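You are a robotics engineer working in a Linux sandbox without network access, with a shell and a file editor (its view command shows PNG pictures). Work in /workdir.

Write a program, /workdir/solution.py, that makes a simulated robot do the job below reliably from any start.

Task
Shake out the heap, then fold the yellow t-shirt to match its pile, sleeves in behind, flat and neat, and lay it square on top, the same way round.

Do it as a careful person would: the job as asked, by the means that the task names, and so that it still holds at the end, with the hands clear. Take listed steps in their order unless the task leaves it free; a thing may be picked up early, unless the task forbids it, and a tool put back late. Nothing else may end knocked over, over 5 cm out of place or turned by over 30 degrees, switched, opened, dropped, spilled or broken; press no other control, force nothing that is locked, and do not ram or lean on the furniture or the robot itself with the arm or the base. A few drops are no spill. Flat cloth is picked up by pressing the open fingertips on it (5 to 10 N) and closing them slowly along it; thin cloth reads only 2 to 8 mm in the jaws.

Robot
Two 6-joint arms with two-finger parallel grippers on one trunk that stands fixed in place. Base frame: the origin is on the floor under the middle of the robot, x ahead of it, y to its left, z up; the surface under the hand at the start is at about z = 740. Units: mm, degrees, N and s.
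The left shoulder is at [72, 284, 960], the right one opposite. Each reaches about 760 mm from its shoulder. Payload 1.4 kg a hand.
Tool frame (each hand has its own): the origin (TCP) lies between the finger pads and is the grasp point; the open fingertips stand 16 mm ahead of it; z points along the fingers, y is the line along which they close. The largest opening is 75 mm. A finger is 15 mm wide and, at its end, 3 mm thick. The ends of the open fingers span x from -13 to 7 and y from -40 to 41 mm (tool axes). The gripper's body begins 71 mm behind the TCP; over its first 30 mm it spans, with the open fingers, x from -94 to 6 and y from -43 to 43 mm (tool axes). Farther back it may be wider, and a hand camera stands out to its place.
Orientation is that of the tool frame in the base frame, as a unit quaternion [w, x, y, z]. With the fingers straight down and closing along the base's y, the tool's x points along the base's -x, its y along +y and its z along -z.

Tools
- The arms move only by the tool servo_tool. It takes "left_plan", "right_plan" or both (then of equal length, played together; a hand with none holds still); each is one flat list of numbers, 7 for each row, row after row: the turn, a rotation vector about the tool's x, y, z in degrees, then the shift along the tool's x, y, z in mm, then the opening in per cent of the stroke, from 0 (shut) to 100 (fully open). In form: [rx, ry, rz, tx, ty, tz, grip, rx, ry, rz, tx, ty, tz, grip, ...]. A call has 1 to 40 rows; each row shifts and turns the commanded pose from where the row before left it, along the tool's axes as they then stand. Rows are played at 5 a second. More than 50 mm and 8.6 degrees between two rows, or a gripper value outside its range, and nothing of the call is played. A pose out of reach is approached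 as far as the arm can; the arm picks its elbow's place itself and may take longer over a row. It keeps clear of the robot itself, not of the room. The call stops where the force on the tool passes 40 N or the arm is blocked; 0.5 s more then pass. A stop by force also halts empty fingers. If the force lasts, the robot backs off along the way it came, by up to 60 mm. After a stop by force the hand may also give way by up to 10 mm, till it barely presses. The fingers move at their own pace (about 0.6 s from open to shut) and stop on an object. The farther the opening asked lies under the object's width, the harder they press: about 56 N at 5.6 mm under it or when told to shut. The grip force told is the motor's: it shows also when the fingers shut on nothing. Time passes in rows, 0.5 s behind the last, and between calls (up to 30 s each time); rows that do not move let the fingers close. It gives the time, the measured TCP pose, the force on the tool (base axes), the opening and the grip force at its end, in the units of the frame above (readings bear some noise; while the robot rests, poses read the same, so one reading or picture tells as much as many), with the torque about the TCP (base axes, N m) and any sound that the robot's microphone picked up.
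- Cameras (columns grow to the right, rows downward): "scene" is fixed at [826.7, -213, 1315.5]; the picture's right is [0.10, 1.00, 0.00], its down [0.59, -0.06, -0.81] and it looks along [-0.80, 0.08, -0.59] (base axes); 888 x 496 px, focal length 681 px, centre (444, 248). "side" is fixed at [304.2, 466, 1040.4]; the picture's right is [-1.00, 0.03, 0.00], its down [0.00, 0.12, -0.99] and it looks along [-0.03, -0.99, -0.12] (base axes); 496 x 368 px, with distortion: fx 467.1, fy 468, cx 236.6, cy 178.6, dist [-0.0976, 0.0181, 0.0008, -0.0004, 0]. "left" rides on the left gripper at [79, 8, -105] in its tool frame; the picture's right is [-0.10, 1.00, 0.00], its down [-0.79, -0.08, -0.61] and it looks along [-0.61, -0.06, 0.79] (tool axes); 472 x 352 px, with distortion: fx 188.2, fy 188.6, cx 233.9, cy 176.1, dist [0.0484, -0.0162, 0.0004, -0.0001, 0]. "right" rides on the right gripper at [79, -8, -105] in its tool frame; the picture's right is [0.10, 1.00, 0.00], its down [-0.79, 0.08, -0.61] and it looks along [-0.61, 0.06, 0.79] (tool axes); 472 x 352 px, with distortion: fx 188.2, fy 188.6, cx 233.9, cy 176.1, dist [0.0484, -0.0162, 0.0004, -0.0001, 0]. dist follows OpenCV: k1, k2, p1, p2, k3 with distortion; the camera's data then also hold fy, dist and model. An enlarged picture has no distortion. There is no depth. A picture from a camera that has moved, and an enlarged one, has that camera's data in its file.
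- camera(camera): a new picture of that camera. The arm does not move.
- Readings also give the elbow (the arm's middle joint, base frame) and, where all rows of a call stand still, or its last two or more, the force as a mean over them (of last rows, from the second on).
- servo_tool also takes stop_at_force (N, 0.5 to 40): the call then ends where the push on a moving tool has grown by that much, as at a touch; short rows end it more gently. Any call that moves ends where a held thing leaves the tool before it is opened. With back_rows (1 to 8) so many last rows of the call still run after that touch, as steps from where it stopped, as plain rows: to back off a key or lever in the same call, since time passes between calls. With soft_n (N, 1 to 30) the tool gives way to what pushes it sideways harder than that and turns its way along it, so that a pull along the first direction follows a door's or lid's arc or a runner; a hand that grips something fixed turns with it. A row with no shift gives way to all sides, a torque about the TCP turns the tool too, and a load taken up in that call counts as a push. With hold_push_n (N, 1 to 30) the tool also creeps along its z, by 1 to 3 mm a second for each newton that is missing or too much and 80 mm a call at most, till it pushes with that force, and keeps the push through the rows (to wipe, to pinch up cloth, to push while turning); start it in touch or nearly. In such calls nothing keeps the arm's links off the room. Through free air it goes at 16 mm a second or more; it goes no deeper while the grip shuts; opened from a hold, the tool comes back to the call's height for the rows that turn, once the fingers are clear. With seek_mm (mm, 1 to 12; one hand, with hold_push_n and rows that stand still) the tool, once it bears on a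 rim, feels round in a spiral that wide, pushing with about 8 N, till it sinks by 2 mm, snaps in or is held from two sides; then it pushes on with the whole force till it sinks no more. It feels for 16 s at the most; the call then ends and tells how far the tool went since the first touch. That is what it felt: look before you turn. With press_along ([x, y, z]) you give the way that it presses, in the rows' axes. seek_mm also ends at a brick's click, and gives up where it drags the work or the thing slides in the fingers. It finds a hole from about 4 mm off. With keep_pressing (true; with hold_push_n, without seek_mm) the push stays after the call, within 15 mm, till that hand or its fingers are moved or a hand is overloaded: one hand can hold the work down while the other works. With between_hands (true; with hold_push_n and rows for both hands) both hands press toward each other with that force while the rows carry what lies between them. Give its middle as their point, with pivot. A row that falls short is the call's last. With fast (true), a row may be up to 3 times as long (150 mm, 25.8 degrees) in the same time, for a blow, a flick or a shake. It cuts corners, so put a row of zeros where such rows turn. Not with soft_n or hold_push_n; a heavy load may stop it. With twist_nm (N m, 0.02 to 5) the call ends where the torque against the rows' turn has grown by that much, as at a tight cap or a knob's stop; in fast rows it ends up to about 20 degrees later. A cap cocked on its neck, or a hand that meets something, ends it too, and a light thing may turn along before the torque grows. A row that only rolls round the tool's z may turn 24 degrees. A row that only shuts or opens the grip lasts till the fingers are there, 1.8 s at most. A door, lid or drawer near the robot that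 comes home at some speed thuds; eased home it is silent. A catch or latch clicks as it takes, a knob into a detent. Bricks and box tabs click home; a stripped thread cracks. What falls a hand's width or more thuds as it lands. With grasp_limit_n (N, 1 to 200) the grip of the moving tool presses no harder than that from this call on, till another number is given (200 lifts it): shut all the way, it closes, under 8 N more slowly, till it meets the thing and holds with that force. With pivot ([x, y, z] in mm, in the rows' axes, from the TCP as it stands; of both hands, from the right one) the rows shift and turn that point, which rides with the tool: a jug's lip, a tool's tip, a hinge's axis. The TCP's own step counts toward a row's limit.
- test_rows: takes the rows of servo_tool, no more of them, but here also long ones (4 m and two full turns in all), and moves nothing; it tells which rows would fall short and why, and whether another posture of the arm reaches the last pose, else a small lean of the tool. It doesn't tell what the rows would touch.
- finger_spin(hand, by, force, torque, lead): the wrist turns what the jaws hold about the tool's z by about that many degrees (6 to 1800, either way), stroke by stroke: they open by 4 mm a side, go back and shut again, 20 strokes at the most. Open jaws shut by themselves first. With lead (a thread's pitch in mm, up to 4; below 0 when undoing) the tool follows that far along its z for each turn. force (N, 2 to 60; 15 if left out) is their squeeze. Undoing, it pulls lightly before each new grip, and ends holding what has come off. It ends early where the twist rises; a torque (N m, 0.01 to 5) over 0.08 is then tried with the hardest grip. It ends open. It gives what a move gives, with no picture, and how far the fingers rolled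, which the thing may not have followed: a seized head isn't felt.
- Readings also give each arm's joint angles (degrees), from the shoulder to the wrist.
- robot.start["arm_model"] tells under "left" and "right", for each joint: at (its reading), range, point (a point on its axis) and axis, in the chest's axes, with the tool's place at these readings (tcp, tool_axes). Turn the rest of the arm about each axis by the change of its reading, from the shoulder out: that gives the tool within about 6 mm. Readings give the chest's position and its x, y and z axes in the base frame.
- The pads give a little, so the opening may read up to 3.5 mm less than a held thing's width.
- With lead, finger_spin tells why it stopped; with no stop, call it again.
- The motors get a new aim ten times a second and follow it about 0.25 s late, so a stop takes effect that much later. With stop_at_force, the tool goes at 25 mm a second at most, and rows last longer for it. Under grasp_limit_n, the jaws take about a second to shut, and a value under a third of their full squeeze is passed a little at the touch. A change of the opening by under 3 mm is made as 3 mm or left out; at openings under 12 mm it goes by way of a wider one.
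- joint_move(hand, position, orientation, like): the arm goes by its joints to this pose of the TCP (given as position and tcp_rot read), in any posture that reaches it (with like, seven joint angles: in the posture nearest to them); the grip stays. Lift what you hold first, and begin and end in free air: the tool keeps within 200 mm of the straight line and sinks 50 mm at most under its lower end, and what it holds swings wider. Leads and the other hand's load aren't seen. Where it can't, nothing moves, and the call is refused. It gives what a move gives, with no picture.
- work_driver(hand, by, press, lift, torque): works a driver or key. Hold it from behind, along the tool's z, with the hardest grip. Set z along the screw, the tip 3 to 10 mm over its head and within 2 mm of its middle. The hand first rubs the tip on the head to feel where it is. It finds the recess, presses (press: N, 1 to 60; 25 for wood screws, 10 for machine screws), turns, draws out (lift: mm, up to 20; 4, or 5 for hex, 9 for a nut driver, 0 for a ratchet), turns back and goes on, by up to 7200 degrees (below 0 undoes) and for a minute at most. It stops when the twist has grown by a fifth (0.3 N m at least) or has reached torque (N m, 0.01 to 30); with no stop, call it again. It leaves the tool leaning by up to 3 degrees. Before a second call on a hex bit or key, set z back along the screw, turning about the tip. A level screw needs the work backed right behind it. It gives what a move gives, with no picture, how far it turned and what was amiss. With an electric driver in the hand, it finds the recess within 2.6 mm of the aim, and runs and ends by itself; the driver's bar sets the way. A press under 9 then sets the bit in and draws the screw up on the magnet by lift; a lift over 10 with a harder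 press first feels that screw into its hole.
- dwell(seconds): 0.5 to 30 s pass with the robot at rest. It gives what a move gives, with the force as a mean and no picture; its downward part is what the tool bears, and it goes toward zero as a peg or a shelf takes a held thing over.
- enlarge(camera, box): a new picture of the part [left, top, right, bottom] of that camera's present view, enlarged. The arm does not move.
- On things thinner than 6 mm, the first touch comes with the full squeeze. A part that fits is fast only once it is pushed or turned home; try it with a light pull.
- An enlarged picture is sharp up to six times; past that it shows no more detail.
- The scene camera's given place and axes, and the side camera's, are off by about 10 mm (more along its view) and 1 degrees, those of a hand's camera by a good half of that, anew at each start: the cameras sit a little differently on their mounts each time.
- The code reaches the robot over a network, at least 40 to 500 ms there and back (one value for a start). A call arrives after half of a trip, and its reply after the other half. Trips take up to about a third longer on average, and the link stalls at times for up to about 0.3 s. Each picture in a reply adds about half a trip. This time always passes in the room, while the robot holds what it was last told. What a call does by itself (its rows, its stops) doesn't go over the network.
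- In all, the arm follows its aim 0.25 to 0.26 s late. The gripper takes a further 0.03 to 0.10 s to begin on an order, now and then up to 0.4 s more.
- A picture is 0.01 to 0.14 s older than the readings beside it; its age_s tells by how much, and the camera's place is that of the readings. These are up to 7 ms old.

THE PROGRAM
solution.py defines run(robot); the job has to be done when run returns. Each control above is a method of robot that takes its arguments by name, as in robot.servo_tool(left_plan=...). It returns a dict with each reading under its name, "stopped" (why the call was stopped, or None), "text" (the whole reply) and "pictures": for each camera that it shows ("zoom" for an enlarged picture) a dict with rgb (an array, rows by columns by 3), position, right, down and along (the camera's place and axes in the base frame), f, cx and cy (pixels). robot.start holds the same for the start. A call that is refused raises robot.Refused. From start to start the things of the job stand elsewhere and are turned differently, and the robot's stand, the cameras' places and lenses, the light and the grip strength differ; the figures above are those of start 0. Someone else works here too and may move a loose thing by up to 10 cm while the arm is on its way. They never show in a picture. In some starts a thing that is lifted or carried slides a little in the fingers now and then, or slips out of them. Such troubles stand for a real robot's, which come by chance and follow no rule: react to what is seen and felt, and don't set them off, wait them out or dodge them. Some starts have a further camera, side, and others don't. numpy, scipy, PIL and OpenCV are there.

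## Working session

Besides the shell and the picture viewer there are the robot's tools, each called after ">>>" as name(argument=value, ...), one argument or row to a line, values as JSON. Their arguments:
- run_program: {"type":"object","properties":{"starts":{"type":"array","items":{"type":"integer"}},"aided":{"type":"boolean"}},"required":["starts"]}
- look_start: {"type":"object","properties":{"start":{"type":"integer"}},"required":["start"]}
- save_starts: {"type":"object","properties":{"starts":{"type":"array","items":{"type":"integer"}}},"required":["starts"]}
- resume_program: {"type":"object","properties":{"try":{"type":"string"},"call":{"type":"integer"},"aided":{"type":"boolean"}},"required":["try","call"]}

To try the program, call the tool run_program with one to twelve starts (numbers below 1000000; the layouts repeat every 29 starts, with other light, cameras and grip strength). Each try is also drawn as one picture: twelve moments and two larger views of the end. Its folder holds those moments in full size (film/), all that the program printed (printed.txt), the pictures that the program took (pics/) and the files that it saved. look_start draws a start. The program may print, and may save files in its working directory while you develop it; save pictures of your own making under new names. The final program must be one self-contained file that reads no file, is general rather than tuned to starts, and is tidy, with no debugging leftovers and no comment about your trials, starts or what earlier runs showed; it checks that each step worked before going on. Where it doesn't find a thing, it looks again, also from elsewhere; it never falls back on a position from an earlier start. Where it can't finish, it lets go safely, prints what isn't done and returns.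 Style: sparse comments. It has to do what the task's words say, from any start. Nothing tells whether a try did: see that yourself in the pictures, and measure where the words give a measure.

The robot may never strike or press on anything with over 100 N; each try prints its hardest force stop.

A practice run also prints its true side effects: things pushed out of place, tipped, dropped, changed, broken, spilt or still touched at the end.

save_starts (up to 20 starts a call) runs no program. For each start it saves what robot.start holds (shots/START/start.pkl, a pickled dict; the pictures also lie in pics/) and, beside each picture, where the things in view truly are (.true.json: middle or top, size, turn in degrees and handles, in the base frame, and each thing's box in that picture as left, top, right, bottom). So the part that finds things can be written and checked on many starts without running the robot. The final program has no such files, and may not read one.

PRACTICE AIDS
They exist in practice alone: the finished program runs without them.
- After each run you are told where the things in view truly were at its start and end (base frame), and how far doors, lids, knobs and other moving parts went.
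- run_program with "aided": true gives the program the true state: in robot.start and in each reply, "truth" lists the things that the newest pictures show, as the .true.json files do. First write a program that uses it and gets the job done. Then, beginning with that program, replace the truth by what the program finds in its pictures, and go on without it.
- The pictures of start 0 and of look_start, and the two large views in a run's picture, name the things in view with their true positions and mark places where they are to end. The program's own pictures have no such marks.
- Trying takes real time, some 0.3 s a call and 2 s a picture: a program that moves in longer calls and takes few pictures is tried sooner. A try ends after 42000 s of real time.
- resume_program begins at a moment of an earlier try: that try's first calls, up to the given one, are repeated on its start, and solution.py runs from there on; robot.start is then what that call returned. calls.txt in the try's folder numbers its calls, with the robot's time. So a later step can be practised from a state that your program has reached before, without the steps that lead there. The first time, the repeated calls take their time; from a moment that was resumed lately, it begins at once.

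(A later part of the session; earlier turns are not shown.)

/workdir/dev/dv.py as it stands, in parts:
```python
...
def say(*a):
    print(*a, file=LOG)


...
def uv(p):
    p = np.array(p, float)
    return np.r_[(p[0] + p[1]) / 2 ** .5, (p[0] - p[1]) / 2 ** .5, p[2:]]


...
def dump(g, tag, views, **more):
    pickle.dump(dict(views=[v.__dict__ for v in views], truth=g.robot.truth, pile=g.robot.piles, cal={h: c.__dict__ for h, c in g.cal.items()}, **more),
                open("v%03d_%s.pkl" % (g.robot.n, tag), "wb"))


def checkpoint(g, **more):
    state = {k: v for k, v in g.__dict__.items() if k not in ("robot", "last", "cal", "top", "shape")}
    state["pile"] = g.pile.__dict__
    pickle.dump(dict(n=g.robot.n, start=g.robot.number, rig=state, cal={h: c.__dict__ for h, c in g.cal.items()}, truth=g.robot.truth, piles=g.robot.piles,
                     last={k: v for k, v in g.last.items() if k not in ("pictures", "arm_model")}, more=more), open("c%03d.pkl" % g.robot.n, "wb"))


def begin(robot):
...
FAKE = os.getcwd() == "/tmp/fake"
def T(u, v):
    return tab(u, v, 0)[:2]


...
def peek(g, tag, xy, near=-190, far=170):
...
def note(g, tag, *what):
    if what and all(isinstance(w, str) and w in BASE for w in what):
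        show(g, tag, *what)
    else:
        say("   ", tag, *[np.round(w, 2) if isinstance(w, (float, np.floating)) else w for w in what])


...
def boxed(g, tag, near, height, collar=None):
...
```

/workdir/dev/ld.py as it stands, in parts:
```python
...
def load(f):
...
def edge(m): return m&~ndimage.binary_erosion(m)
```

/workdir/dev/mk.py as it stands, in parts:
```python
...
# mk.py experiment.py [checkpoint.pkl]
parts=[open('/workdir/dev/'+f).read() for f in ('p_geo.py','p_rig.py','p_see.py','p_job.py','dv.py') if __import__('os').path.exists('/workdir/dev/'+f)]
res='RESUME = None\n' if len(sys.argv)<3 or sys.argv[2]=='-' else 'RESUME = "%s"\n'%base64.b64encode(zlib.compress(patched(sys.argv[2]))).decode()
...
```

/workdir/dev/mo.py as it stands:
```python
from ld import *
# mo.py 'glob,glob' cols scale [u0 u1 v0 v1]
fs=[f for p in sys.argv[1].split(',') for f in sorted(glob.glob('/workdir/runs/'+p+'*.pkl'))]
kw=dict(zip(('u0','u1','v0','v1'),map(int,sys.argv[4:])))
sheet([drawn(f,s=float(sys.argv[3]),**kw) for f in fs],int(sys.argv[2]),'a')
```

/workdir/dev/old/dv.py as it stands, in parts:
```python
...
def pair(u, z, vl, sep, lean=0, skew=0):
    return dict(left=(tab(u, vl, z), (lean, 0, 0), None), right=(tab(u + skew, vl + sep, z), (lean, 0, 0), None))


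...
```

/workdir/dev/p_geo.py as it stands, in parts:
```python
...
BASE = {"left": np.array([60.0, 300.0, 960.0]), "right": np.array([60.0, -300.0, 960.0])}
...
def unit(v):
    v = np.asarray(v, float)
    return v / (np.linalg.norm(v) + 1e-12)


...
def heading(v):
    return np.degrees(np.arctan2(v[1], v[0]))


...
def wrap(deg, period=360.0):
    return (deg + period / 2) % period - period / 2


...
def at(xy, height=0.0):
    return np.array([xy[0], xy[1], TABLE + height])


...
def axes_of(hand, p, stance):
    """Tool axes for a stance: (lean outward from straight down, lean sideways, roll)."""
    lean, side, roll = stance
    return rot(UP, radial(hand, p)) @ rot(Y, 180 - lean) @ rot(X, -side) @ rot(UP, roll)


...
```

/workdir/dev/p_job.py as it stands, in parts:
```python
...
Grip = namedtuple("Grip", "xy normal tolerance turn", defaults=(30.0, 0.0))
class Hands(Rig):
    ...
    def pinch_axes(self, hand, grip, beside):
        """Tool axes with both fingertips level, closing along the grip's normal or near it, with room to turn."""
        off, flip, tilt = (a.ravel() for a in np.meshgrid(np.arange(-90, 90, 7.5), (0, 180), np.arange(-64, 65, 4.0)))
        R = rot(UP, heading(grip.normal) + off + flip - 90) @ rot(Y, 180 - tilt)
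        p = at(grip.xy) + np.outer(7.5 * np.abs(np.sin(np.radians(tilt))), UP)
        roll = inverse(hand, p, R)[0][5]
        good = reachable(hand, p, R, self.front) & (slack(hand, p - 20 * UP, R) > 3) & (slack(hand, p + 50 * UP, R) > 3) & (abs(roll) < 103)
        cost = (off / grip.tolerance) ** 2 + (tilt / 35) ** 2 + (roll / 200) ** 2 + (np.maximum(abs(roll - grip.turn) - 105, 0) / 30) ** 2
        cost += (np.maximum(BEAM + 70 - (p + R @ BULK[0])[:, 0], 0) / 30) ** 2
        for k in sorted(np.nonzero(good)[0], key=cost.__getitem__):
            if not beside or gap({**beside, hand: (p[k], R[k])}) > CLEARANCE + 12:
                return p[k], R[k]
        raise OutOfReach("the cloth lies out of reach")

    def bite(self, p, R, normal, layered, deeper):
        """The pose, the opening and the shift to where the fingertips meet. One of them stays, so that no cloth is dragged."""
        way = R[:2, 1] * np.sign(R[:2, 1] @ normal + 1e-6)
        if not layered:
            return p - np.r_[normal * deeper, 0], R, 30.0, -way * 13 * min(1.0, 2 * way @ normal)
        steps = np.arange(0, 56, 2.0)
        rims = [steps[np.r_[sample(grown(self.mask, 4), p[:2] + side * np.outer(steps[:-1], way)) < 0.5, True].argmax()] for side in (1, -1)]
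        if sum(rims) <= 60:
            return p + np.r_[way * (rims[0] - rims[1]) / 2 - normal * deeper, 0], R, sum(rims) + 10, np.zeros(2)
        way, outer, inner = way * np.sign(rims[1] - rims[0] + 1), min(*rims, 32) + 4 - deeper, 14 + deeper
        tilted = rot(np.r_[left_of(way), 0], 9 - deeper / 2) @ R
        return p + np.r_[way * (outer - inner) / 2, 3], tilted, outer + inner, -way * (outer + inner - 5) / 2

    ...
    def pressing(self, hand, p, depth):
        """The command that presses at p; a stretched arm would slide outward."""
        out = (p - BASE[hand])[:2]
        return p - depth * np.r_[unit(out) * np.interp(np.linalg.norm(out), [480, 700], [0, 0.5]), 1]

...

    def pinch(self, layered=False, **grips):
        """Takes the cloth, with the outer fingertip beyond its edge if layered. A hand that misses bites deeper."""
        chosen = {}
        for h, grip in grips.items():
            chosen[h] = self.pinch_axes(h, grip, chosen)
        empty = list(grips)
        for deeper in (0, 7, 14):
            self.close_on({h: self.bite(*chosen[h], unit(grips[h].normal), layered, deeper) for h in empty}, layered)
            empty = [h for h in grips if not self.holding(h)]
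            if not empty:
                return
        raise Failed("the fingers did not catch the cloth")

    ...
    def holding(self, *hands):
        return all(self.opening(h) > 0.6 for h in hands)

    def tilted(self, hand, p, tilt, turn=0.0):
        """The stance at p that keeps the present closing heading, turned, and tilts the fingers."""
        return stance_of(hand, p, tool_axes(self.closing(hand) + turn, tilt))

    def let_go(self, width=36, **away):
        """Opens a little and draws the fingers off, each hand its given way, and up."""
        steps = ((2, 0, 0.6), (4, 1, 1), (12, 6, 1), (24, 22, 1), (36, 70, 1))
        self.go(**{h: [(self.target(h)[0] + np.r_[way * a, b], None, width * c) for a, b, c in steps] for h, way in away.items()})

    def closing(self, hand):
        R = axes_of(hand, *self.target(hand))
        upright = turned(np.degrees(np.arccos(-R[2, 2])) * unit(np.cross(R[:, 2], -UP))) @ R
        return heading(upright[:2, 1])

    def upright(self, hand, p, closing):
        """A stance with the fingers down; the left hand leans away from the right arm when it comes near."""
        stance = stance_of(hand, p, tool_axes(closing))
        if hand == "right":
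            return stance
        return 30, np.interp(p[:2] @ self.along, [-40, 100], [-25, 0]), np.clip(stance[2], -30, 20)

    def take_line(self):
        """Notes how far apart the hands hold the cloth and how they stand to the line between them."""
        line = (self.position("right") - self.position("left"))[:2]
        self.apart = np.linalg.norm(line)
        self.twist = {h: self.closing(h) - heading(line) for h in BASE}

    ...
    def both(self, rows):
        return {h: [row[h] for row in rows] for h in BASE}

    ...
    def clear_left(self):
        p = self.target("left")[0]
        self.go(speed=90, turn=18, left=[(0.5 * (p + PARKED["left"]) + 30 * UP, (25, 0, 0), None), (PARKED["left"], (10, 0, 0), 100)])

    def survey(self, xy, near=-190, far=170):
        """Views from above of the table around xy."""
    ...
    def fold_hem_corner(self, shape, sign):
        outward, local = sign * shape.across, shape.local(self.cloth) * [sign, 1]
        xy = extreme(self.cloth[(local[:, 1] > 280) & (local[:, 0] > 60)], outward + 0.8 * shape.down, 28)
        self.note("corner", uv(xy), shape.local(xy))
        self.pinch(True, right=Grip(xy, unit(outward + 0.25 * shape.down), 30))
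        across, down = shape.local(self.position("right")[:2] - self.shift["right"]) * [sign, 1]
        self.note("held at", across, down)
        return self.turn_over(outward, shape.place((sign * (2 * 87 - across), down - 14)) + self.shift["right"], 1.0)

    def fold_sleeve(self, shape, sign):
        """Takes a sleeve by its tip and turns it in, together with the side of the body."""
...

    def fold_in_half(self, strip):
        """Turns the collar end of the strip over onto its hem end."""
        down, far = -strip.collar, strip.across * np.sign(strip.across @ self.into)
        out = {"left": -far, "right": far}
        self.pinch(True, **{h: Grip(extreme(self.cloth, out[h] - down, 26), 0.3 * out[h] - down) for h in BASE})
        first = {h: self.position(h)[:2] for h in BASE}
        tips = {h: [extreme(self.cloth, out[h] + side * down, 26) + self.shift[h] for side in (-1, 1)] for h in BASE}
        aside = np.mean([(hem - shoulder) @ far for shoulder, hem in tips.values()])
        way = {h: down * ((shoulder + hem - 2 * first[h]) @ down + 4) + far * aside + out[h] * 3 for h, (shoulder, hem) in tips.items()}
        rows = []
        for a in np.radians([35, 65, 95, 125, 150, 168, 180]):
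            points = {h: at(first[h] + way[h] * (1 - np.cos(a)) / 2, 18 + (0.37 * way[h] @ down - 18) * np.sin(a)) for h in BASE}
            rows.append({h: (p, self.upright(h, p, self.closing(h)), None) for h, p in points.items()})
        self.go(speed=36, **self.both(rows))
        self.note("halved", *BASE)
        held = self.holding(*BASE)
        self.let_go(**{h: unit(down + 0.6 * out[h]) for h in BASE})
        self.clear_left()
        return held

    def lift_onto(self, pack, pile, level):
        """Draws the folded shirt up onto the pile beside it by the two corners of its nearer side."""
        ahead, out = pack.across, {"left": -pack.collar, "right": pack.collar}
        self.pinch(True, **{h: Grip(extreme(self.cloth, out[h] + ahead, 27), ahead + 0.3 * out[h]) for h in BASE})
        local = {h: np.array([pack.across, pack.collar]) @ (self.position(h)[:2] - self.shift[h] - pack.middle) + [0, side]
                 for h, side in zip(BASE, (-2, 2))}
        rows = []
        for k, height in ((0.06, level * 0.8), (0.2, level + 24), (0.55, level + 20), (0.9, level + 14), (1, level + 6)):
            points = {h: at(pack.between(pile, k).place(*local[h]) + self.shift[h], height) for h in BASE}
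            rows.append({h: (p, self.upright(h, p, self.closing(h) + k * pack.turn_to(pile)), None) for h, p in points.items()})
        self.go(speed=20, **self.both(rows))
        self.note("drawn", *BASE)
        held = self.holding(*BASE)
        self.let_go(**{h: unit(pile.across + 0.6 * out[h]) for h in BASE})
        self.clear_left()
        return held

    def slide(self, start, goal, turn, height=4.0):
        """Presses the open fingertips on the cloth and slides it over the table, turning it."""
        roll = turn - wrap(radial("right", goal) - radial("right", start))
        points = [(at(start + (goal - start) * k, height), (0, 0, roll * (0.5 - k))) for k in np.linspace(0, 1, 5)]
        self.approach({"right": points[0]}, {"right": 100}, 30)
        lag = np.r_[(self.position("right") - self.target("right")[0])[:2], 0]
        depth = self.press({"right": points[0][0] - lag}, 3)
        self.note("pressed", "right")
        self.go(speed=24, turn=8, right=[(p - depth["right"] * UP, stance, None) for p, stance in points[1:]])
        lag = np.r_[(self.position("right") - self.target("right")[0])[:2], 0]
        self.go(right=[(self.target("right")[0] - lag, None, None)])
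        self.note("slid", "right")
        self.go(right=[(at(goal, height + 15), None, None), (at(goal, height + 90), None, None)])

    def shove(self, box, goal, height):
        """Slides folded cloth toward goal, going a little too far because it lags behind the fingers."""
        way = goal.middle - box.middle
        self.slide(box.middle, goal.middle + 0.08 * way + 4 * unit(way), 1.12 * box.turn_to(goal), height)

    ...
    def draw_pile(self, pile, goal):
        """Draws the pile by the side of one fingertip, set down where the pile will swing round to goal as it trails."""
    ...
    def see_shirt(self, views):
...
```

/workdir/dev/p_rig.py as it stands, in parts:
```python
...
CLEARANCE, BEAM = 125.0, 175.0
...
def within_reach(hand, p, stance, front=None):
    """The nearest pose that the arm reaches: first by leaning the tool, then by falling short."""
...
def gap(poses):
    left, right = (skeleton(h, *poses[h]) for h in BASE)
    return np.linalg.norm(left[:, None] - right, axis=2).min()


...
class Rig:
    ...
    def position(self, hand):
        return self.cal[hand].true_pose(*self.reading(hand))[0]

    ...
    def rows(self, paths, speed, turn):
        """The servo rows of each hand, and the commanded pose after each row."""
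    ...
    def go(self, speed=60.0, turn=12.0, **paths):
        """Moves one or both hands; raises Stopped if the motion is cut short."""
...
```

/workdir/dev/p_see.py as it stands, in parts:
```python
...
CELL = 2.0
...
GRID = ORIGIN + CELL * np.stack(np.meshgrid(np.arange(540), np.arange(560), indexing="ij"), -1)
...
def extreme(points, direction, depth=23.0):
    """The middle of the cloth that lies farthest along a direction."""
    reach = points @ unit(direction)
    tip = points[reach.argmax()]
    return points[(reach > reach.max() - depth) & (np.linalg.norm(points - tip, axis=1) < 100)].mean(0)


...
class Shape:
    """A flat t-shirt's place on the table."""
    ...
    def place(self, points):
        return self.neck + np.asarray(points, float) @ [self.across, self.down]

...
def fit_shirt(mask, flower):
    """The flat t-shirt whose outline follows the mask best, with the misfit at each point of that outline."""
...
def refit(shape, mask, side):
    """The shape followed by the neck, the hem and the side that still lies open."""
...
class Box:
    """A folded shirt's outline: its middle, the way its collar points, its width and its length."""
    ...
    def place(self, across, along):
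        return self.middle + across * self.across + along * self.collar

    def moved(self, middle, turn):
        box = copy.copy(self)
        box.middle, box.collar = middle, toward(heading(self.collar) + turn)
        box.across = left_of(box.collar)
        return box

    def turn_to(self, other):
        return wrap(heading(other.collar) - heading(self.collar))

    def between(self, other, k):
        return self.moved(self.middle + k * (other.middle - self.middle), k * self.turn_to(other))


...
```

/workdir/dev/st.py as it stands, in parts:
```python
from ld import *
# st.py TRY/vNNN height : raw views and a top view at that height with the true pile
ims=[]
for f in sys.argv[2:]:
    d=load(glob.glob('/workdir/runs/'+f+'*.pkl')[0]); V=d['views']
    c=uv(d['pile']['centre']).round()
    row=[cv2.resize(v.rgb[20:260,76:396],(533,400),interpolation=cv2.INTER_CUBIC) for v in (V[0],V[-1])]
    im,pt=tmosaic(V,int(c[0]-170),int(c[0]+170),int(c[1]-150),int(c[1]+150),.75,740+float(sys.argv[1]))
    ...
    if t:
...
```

View /workdir/v/a.jpg

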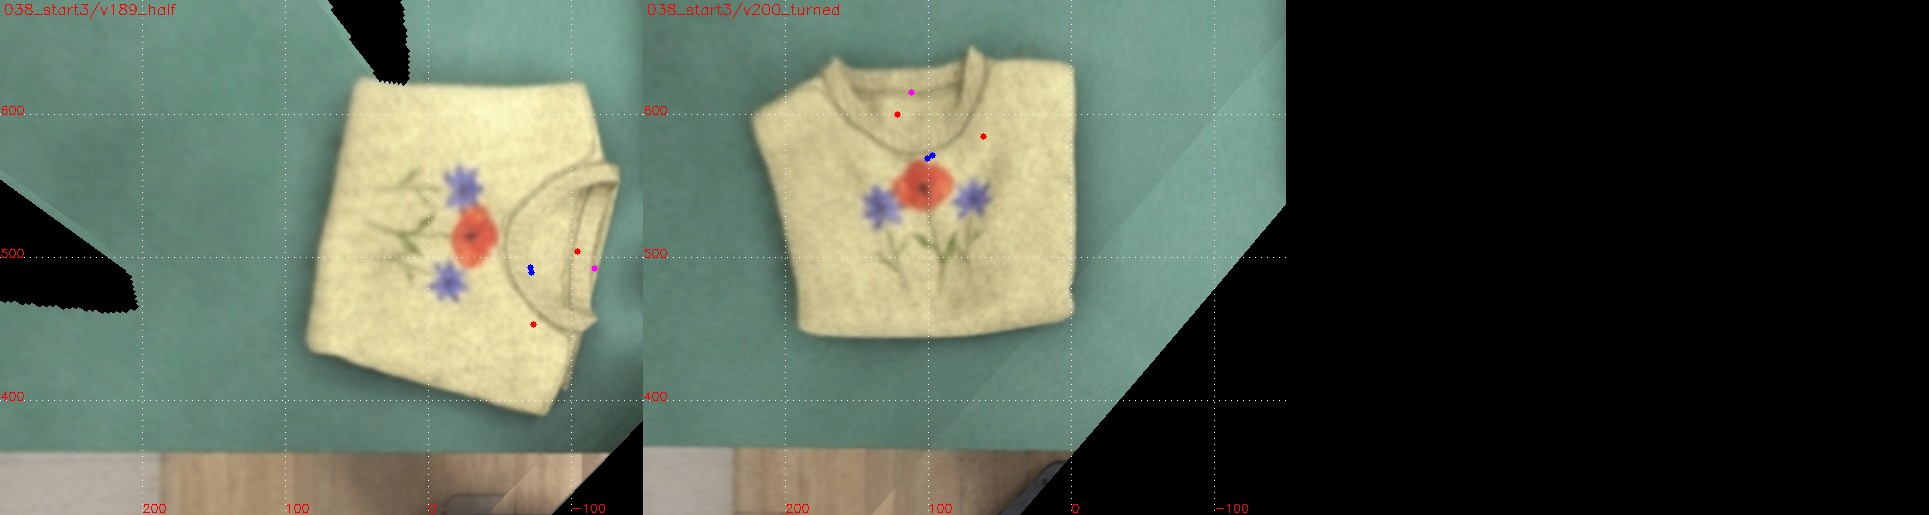

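```bash
cd /workdir/dev; python3 - <<'E'
s=open('p_job.py').read()
s=s.replace("np.interp(np.linalg.norm(out), [480, 700], [0, 0.5])","np.interp(np.linalg.norm(out), [420, 560, 700], [0.1, 0.5, 0.7])")
s=s.replace("gap({**beside, hand: (p[k], R[k])}) > CLEARANCE + 12","gap({**beside, hand: (p[k], R[k])}) > CLEARANCE + 22")
s=s.replace('''    def take_line(self):''','''    def pair(self, points, turn=0.0):
        """Poses for both hands close together, leaning apart as far as they must."""
        inward = unit((points["left"] - points["right"])[:2])
        for lean in range(0, 40, 4):
            stances = {"left": np.add(self.upright("left", points["left"], self.closing("left") + turn), (lean, 0, 0)),
                       "right": self.tilted("right", points["right"], inward * lean, turn)}
            poses = {h: within_reach(h, points[h], stances[h], self.front) for h in BASE}
            if gap({h: (p, axes_of(h, p, stance)) for h, (p, stance) in poses.items()}) > CLEARANCE + 16:
                break
        return {h: (*pose, None) for h, pose in poses.items()}

    def take_line(self):''')
s=s.replace('''            rows.append({h: (p, self.upright(h, p, self.closing(h)), None) for h, p in points.items()})
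''','''            rows.append(self.pair(points))
''')
s=s.replace('''            rows.append({h: (p, self.upright(h, p, self.closing(h) + k * pack.turn_to(pile)), None) for h, p in points.items()})
''','''            rows.append(self.pair(points, k * pack.turn_to(pile)))
''')
s=s.replace("extreme(self.cloth, out[h] + ahead, 27), ahead + 0.3 * out[h])","extreme(self.cloth, 1.3 * out[h] + ahead, 24), ahead + 0.1 * out[h])")
s=s.replace("+ far * aside + out[h] * 3 for","+ far * aside for")
open('p_job.py','w').write(s)
E
cat > e41.py <<'E'


def run(robot):
    g, _ = begin(robot)
    g.level = 41.0
    pack = Box(g.mask, g.into)
    g.shove(pack, pack.moved(T(20, 500), wrap(heading(g.into) - heading(pack.collar))), 16)
    home = pile = boxed(g, "pile", g.pile.middle, g.level)
    goal = pile.moved(T(255, 500), wrap(heading(g.into) - heading(pile.collar)))
    for _ in range(3):
        g.draw_pile(pile, goal)
        pile = boxed(g, "pile", goal.middle, g.level)
        if np.linalg.norm(pile.middle - goal.middle) < 22 and abs(pile.turn_to(goal)) < 9:
            break
    pack = boxed(g, "pack", T(20, 500), 22, g.into)
    if FAKE:
        pack = Box(np.roll(g.mask, np.round((T(20, 500) - T(103, 540)) / CELL).astype(int), (0, 1)), g.into)
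        pack.mask, pile = np.roll(g.mask, np.round((T(20, 500) - T(103, 540)) / CELL).astype(int), (0, 1)), goal
    checkpoint(g, home=home.__dict__, pile=pile.__dict__, pack=pack.__dict__)
    g.mask, g.cloth = pack.mask, GRID[pack.mask]
    g.lift_onto(pack, pile, g.level)
    top = boxed(g, "stack", pile.middle, g.level + 20, pile.collar)
    checkpoint(g, home=home.__dict__, pile=pile.__dict__, pack=top.__dict__)
E
rm -f /workdir/v/a.jpg; python3 mk.py e41.py ../runs/038_start3/c200.pkl && python3 fake.py 3 | tail -5; grep -v "PILE\|==" /tmp/fake/log.txt | tail -10 | cut -c1-150
```

```text
start 3 time 292.59999999999997
    aim left [0. 0.] 1.0 [ -7.   2. -10.]
    aim right [0. 0.] 1.0 [-4.  3.  3.]
pressed  #232 t=280.2 l uv [101. 403. 747.] err [-3. -7. 24.] F [ 0.  0. 36.] open 44.0 st [ 33.   6. -26.]
pressed  #232 t=280.2 r uv [118. 566. 739.] err [-1. -5. 16.] F [ 0.  0. 12.] open 44.0 st [-10.   5.  44.]
closed   #233 t=281.6 l uv [ 78. 405. 748.] err [-3. -7. 27.] F [ 0.  0. 39.] open 3 st [ 33.   6. -26.]
closed   #233 t=281.6 r uv [ 97. 566. 739.] err [-1. -5. 19.] F [ 0.  0. 15.] open 3 st [-10.   5.  44.]
pinched  #234 t=282.4 l uv [ 79. 420. 748.] err [ -3.  -7. -10.] F [0. 0. 1.] open 3 st [ 33.   6. -26.]
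pinched  #234 t=282.4 r uv [100. 568. 760.] err [-1. -5.  3.] F [0. 0. 0.] open 3 st [-10.   5.  44.]
drawn    #235 t=286.2 l uv [316. 416. 778.] err [-3. -7. -9.] F [0. 0. 0.] open 3 st [46.  0. -1.]
drawn    #235 t=286.2 r uv [327. 571. 790.] err [-1. -6.  3.] F [0. 0. 0.] open 3 st [22. 13. 65.]
```

>>> resume_program(
  try="038_start3",
  call=200,
  aided=true,
)

```text
start 3: the program ran to its end; ended at 306 s after 46 calls; force stops 0; side effects: tee pile was pushed out of place; picture: runs/041_start3/film.png
truly, at the start (base frame, mm): yellow t-shirt middle [398.0, -245.0, 773.0], its own corners (two of the hem, then the upper outer ends) [[473.0, -299.0, 750.0], [434.0, -225.0, 741.0], [389.0, -142.0, 745.0], [367.0, -335.0, 741.0]], the middle of its top edge [311.0, -214.0, 745.0], 21% lying open; steel pot middle [198.0, -467.0, 768.0], turned 135.0 degrees; door middle [475.0, 546.0, 999.0], turned to 0.0 degrees (shut 0.0, open 100.0); brass sieve middle [136.0, -508.0, 764.0], turned 135.0 degrees; door lever middle [679.0, 342.0, 1021.0], turned to -0.0 degrees (shut 0.0, open 40.0); splash ring middle [98.0, -567.0, 747.0], turned 135.0 degrees; washer lid middle [19.0, -589.0, 750.0], turned 135.0 degrees; wooden caddy middle [251.0, -675.0, 756.0], turned -135.0 degrees
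truly, at the end (base frame, mm): yellow t-shirt middle [491.0, -177.0, 762.0], its own corners (two of the hem, then the upper outer ends) [[529.0, -246.0, 757.0], [466.0, -245.0, 749.0], [502.0, -217.0, 745.0], [520.0, -214.0, 758.0]], the middle of its top edge [575.0, -237.0, 776.0], 31% lying open; folded yellow t-shirt middle [628.0, -126.0, 770.0], turned -159.0 degrees; folded yellow t-shirt middle [610.0, -119.0, 750.0], turned -157.0 degrees; door middle [475.0, 546.0, 999.0], turned to 0.0 degrees (shut 0.0, open 100.0); door lever middle [679.0, 342.0, 1021.0], turned to -0.0 degrees (shut 0.0, open 40.0)
truly, parts that move: door turns from 0 (shut) to 100 (open) degrees: 0 at the start, 0 to 0 on the way, 0 at the end; door lever turns from 0 (shut) to 40 (open) degrees: -0 at the start, -0 to -0 on the way, -0 at the end
```

```bash
cd /workdir/dev; cat ../runs/041_start3/log.txt | cut -c1-150; python3 st.py 55 '041_start3/v*stack'
```

```text
pressed  #204 t=249.1 r uv [103. 540. 746.] err [ 8.  4. 18.] F [ 0. -2.  7.] open 75.1 st [ 0. -0.  1.]
slid     #206 t=252.0 r uv [ 16. 509. 746.] err [36. 42. 16.] F [ 4.  1. 15.] open 74.7 st [ 0. -0. -1.]
   PILE [([509.0, 546.0, 770.0], -132.0, 0), ([513.0, 540.0, 750.0], -134.0, 0)]
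== pile #212 t=257 top 775.0 open 0.3
== pile #212 [509. 549.] theta 87 [158. 191.] fill 0.94
on pile  #214 t=261.9 r uv [454. 537. 778.] err [10.  2. 21.] F [1. 0. 2.] open 0.0 st [58. -0. 90.]
drawn    #215 t=265.8 r uv [210. 490. 773.] err [12.  4. 15.] F [1. 1. 1.] open 0.0 st [58. -0. 90.]
   PILE [([264.0, 515.0, 770.0], -144.0, 0), ([272.0, 508.0, 750.0], -147.0, 0)]
== pile #220 t=271 top 775.0 open 0.3
== pile #220 [268. 522.] theta 100 [160. 187.] fill 0.95
on pile  #223 t=276.7 r uv [286. 474. 774.] err [10.  3. 16.] F [-1. -0.  2.] open 0.0 st [58. -0. 90.]
drawn    #224 t=277.9 r uv [266. 453. 774.] err [12.  9. 15.] F [1. 1. 0.] open 0.0 st [58. -0. 90.]
   PILE [([253.0, 501.0, 770.0], -139.0, 0), ([260.0, 495.0, 750.0], -142.0, 0)]
== pile #229 t=283 top 775.0 open 0.3
== pile #229 [255. 507.] theta 94 [160. 187.] fill 0.96
   PILE [([253.0, 501.0, 770.0], -139.0, 0), ([260.0, 495.0, 750.0], -142.0, 0)]
== pack #233 t=287 top 775.0 open 0.3
== pack #233 [ 12. 503.] theta 93 [205. 183.] fill 0.95
    aim left [-0. -2.] 0.98 [ 0. -1. 10.]
    aim right [ 8. -4.] 0.93 [6. 1. 3.]
pressed  #237 t=292.1 l uv [ 92. 432. 750.] err [-4. 13. 26.] F [ 0. -2.  8.] open 42.2 st [ 33.  -2. -14.]
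pressed  #237 t=292.1 r uv [ 94. 582. 745.] err [ 5.  3. 14.] F [0. 1. 5.] open 42.2 st [-11.   9.  47.]
closed   #238 t=293.6 l uv [ 66. 440. 751.] err [-6. 25. 30.] F [-0.  1.  6.] open 4.4 st [ 33.  -2. -14.]
closed   #238 t=293.6 r uv [ 81. 575. 745.] err [12. -1. 18.] F [ 1. -0.  6.] open 2.2 st [-11.   9.  47.]
pinched  #239 t=294.4 l uv [ 71. 432. 764.] err [-3. -0.  5.] F [ 1. -2.  0.] open 4.1 st [ 33.  -2. -14.]
pinched  #239 t=294.4 r uv [ 76. 573. 753.] err [ 4. -6. -5.] F [-1. -1.  0.] open 2.2 st [-11.   9.  47.]
drawn    #240 t=298.5 l uv [309. 437. 784.] err [-8.  2. -3.] F [-0.  2. -0.] open 4.1 st [50.  0. 11.]
drawn    #240 t=298.5 r uv [315. 580. 792.] err [-3. -1.  5.] F [-2. -4.  1.] open 2.2 st [21. 16. 67.]
   PILE [([355.0, 533.0, 770.0], -159.0, 0), ([347.0, 515.0, 750.0], -157.0, 0)]
== stack #246 t=306 top 805.0 open 0.31
== stack #246 [274. 506.] theta 112 [305. 174.] fill 0.94
```

View /workdir/v/a.jpg

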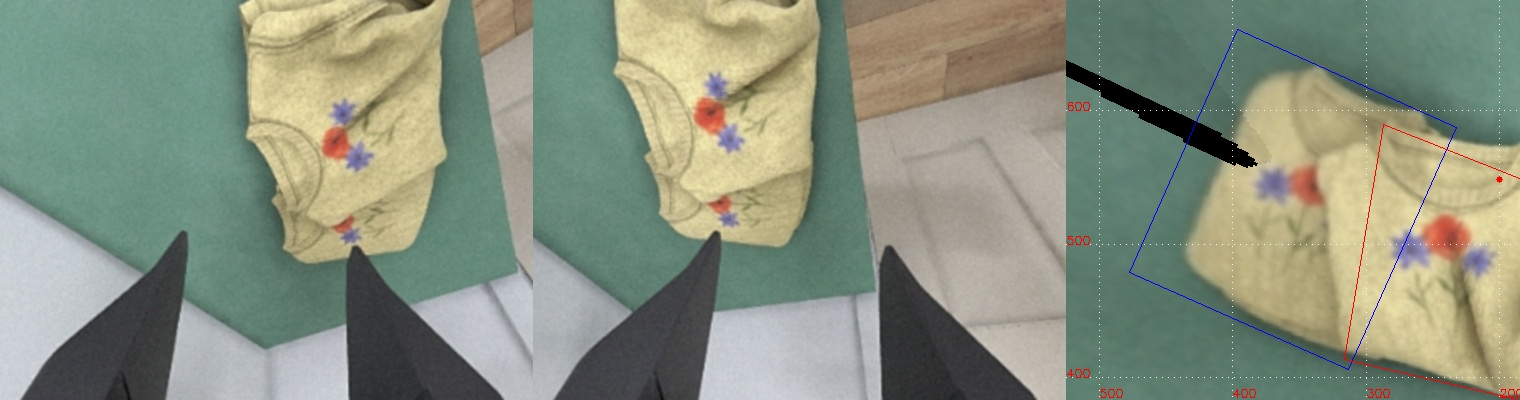

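```bash
cd /workdir/dev; python3 - <<'E'
s=open('p_job.py').read()
a=s.index("    def lift_onto(self")
b=s.index("    def slide(self")
s=s[:a]+'''    def lift_onto(self, pack, pile):
        """Takes the folded shirt by the side that faces the pile and draws it up and over, in an arch that spares the pile's edge."""
        ahead, out = pack.across, {"left": -pack.collar, "right": pack.collar}
        corners = {h: extreme(self.cloth, 1.3 * out[h] + ahead, 24) for h in BASE}
        self.pinch(26, left=Grip(corners["left"], ahead), right=Grip(corners["right"] - 10 * pack.collar, ahead))
        local = {h: np.array([pack.across, pack.collar]) @ (self.position(h)[:2] - self.shift[h] - pack.middle) + [0, side]
                 for h, side in zip(BASE, (-2, 2))}
        rows, travel = [], np.linalg.norm(pile.middle - pack.middle)
        for short, height in ((travel - 15, 10), (170, 75), (80, 98), (38, 72), (10, 32), (0, 10)):
            k = 1 - short / travel
            points = {h: at(pack.between(pile, k).place(*local[h]) + self.shift[h], self.level + height) for h in BASE}
            rows.append(self.pair(points, k * pack.turn_to(pile)))
        self.go(speed=24, **self.both(rows))
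        self.note("drawn", *BASE)
        held = self.holding(*BASE)
        self.let_go(**{h: unit(pile.across + 0.6 * out[h]) for h in BASE})
        self.clear_left()
        return held

'''+s[b:]
# scoop depth instead of the layered flag
s=s.replace("def bite(self, p, R, normal, layered, deeper):","def bite(self, p, R, normal, scoop, deeper):").replace("        if not layered:\n","        if not scoop:\n").replace("+ 4 - deeper, 14 + deeper","+ 4 - deeper, scoop + deeper")
s=s.replace("def pinch(self, layered=False, **grips):","def pinch(self, scoop=0, **grips):").replace("with the outer fingertip beyond its edge if layered.","with one fingertip beyond its edge and one scoop mm farther in.")
s=s.replace("unit(grips[h].normal), layered, deeper) for h in empty}, layered)","unit(grips[h].normal), scoop, deeper) for h in empty}, scoop > 0)")
s=s.replace("self.pinch(True, right=","self.pinch(11, right=").replace("self.pinch(True, **{h: Grip(extreme(self.cloth, out[h] - down","self.pinch(14, **{h: Grip(extreme(self.cloth, out[h] - down")
s=s.replace('''    def fold_in_half(self, strip):''','''    def fold_sides(self, shape):
        far = np.sign(shape.across @ self.into)
        for sign in (far, -far):
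            overhang = self.edge + 26 - shape.place((sign * 230, 100)) @ self.into
            if overhang > 5:
                middle = shape.place((far * 45, 195))
                self.slide(middle, middle + self.into * (overhang + 12), 0)
                self.look_at_shirt("slid")
                shape = refit(Shape(shape.neck + self.into * overhang, shape.down), self.mask, sign)
            self.fold_hem_corner(shape, sign)
            self.look_at_shirt("corner")
            self.fold_sleeve(shape, sign)
            self.look_at_shirt("side")
            shape = refit(shape, self.mask, -sign) if sign == far else shape
        return Box(self.mask, -shape.down)

    def look_at_shirt(self, tag):
        self.see_shirt(self.survey(self.middle))

    def fold_in_half(self, strip):''')
open('p_job.py','w').write(s)
s=open('dv.py').read()
s+='''

Hands.look_at_shirt = lambda g, tag, *a: peek(g, tag, g.middle, *a)
'''
open('dv.py','w').write(s)
E
cat > e42.py <<'E'


def run(robot):
    g, _ = begin(robot)
    g.level = 41.0
    g.look_at_shirt("flat")
    strip = g.fold_sides(fit_shirt(g.mask, None))
    say(uv(strip.middle), strip.size, 45 - heading(strip.collar))
    goal = strip.moved(strip.middle + g.into * (g.edge + 108 - strip.middle @ g.into), wrap(heading(g.along) - heading(strip.collar)))
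    g.shove(strip, goal, 6)
    g.middle = goal.middle
    g.look_at_shirt("strip2")
    strip = Box(g.mask, g.along)
    g.fold_in_half(strip)
    pack = boxed(g, "half", strip.middle - 110 * strip.collar, 22, -strip.collar)
    goal = pack.moved(T(15, 500), wrap(heading(g.into) - heading(pack.collar)))
    g.shove(pack, goal, 16)
    home = pile = boxed(g, "pile", g.pile.middle, g.level)
    goal = pile.moved(T(255, 500), wrap(heading(g.into) - heading(pile.collar)))
    for _ in range(3):
        g.draw_pile(pile, goal)
        pile = boxed(g, "pile", goal.middle, g.level)
        if np.linalg.norm(pile.middle - goal.middle) < 22 and abs(pile.turn_to(goal)) < 9:
            break
    pack = boxed(g, "pack", T(20, 500), 22, g.into)
    checkpoint(g, home=home.__dict__, pile=pile.__dict__, pack=pack.__dict__)
E
python3 - <<'E'
import json
t=json.load(open('fakeviews.json'))
t['corner']=t['flat']; t['slid']='036_start3/v139_flat3.pkl'; t['side']='036_start3/v127_flat2.pkl'; t['strip2']='037_start3/v175_strip2.pkl'
json.dump(t,open('fakeviews.json','w'))
E
python3 mk.py e42.py ../runs/024_start3/c095.pkl && python3 fake.py 3 | tail -5; grep  "halved\|folded" /tmp/fake/log.txt | tail -10 | cut -c1-150
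```

```text
start 3 time 254.29999999999995
folded   #107 t=125.1 r uv [-56.8 578.1 756.9] err [2.4 4.8 3.8] F [0. 0. 0.] open 3 st [ 36.2 -18.4 -79.6]
folded   #121 t=141.1 r uv [227.6 547.7 759.1] err [2.3 4.7 5.9] F [0. 0. 0.] open 3 st [ 20.1 -35.3 -45. ]
folded   #149 t=169.3 r uv [-35.5 516.5 756.4] err [2.3 4.6 3.3] F [0. 0. 0.] open 3 st [-34.3  21.9 -49.2]
folded   #163 t=184.7 r uv [212.  645.7 759.9] err [2.3 4.7 6.8] F [0. 0. 0.] open 3 st [ 10.6  30.8 -56.8]
halved   #191 t=213.5 l uv [-62.5 423.4 753.2] err [ 1.3  6.8 -4.8] F [0. 0. 0.] open 3 st [ 49. -25. -30.]
halved   #191 t=213.5 r uv [-65.6 568.5 761.7] err [2.3 4.7 3.6] F [0. 0. 0.] open 3 st [  -3.7    1.3 -108. ]
```

>>> resume_program(
  try="024_start3",
  call=95,
  aided=true,
)

```text
start 3: the program ran to its end; ended at 296 s after 144 calls; force stops 0; side effects: tee pile was pushed out of place; picture: runs/042_start3/film.png
truly, at the start (base frame, mm): yellow t-shirt middle [398.0, -245.0, 773.0], its own corners (two of the hem, then the upper outer ends) [[473.0, -299.0, 750.0], [434.0, -225.0, 741.0], [389.0, -142.0, 745.0], [367.0, -335.0, 741.0]], the middle of its top edge [311.0, -214.0, 745.0], 21% lying open; steel pot middle [198.0, -467.0, 768.0], turned 135.0 degrees; door middle [475.0, 546.0, 999.0], turned to 0.0 degrees (shut 0.0, open 100.0); brass sieve middle [136.0, -508.0, 764.0], turned 135.0 degrees; door lever middle [679.0, 342.0, 1021.0], turned to -0.0 degrees (shut 0.0, open 40.0); splash ring middle [98.0, -567.0, 747.0], turned 135.0 degrees; washer lid middle [19.0, -589.0, 750.0], turned 135.0 degrees; wooden caddy middle [251.0, -675.0, 756.0], turned -135.0 degrees
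truly, at the end (base frame, mm): yellow t-shirt middle [366.0, -336.0, 754.0], its own corners (two of the hem, then the upper outer ends) [[443.0, -354.0, 746.0], [392.0, -374.0, 748.0], [423.0, -345.0, 758.0], [378.0, -382.0, 754.0]], the middle of its top edge [395.0, -363.0, 778.0], 26% lying open; steel pot middle [198.0, -467.0, 768.0], turned 135.0 degrees; door middle [475.0, 546.0, 999.0], turned to 0.0 degrees (shut 0.0, open 100.0); folded yellow t-shirt middle [529.0, -157.0, 750.0], turned -115.0 degrees; brass sieve middle [136.0, -508.0, 764.0], turned 135.0 degrees; door lever middle [679.0, 342.0, 1021.0], turned to -0.0 degrees (shut 0.0, open 40.0); splash ring middle [98.0, -567.0, 747.0], turned 135.0 degrees
truly, parts that move: door turns from 0 (shut) to 100 (open) degrees: 0 at the start, 0 to 0 on the way, 0 at the end; door lever turns from 0 (shut) to 40 (open) degrees: -0 at the start, -0 to -0 on the way, -0 at the end
```

```bash
cd /workdir/dev; grep "pinched\|==\|PILE\|!!\|halved\|^\[" ../runs/042_start3/log.txt | cut -c1-110; python3 mo.py '042_start3/v*slid,042_start3/v*strip2,042_start3/v*half' 3 1.0 -150 330 330 730
```

```text
== flat #101 t=119 top 760.0 open 0.98
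pinched  #106 t=125.3 r uv [-89. 637. 749.] err [-4. -3. -6.] F [-1.  0.  0.] open 2.2 st [ -7.   5. -54.]
== corner #115 t=135 top 765.0 open 0.92
pinched  #120 t=141.8 r uv [159. 779. 764.] err [2. 4. 5.] F [ 0.  1. -1.] open 2.2 st [ 35.  26. -26.]
== side #129 t=153 top 777.0 open 0.71
== slid #141 t=166 top 778.0 open 0.68
pinched  #148 t=174.2 r uv [-31. 450. 752.] err [-5. -4. -3.] F [ 0.  0. -0.] open 2.2 st [  8.  -5. -57.]
== corner #157 t=184 top 778.0 open 0.63
pinched  #162 t=190.1 r uv [223. 426. 752.] err [-1. -2. -2.] F [-1. -1.  1.] open 2.2 st [ 0. -9. -2.]
== side #171 t=201 top 776.0 open 0.49
[ 98. 604.] [180. 378.] 11.3099365234375
== strip2 #183 t=214 top 776.0 open 0.49
pinched  #189 t=221.5 l uv [266. 395. 757.] err [ 1.  1. -0.] F [ 0. -3.  0.] open 1.9 st [ 22.  -4. -16.]
pinched  #189 t=221.5 r uv [247. 532. 752.] err [-1. -6. -5.] F [-1. -1. -1.] open 1.9 st [  4.  24. -91.]
halved   #190 t=225.1 l uv [-45. 389. 766.] err [5. 3. 7.] F [-0. -1.  0.] open 1.9 st [ 46. -25. -30.]
halved   #190 t=225.1 r uv [-54. 525. 761.] err [2. 2. 3.] F [ 1. -0.  0.] open 1.9 st [ -14.    7. -108.]
   PILE [([509.0, 546.0, 770.0], -132.0, 0), ([513.0, 540.0, 750.0], -134.0, 0)]
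== half #197 t=234 top 806.0 open 0.25
== half #197 [-17. 470.] theta 195 [175. 177.] fill 0.96
   PILE [([509.0, 546.0, 770.0], -132.0, 0), ([513.0, 540.0, 750.0], -134.0, 0)]
== pile #210 t=252 top 787.0 open 0.26
== pile #210 [509. 549.] theta 87 [160. 192.] fill 0.94
   PILE [([420.0, 532.0, 770.0], -136.0, 0), ([501.0, 537.0, 750.0], -135.0, 0)]
== pile #218 t=265 top 787.0 open 0.26
== pile #218 [453. 541.] theta 91 [202. 184.] fill 0.94
   PILE [([384.0, 523.0, 765.0], -134.0, 10), ([501.0, 537.0, 750.0], -135.0, 0)]
== pile #226 t=278 top 787.0 open 0.26
== pile #226 [430. 533.] theta 95 [252. 183.] fill 0.94
   PILE [([263.0, 485.0, 750.0], -115.0, 0), ([501.0, 537.0, 750.0], -135.0, 0)]
== pile #235 t=292 top 787.0 open 0.26
== pile #235 [252. 490.] theta 70 [151. 172.] fill 0.95
   PILE [([263.0, 485.0, 750.0], -115.0, 0)]
== pack #239 t=296 top 787.0 open 0.26
== pack #239 [ 25. 505.] theta 80 [175. 181.] fill 0.94
```

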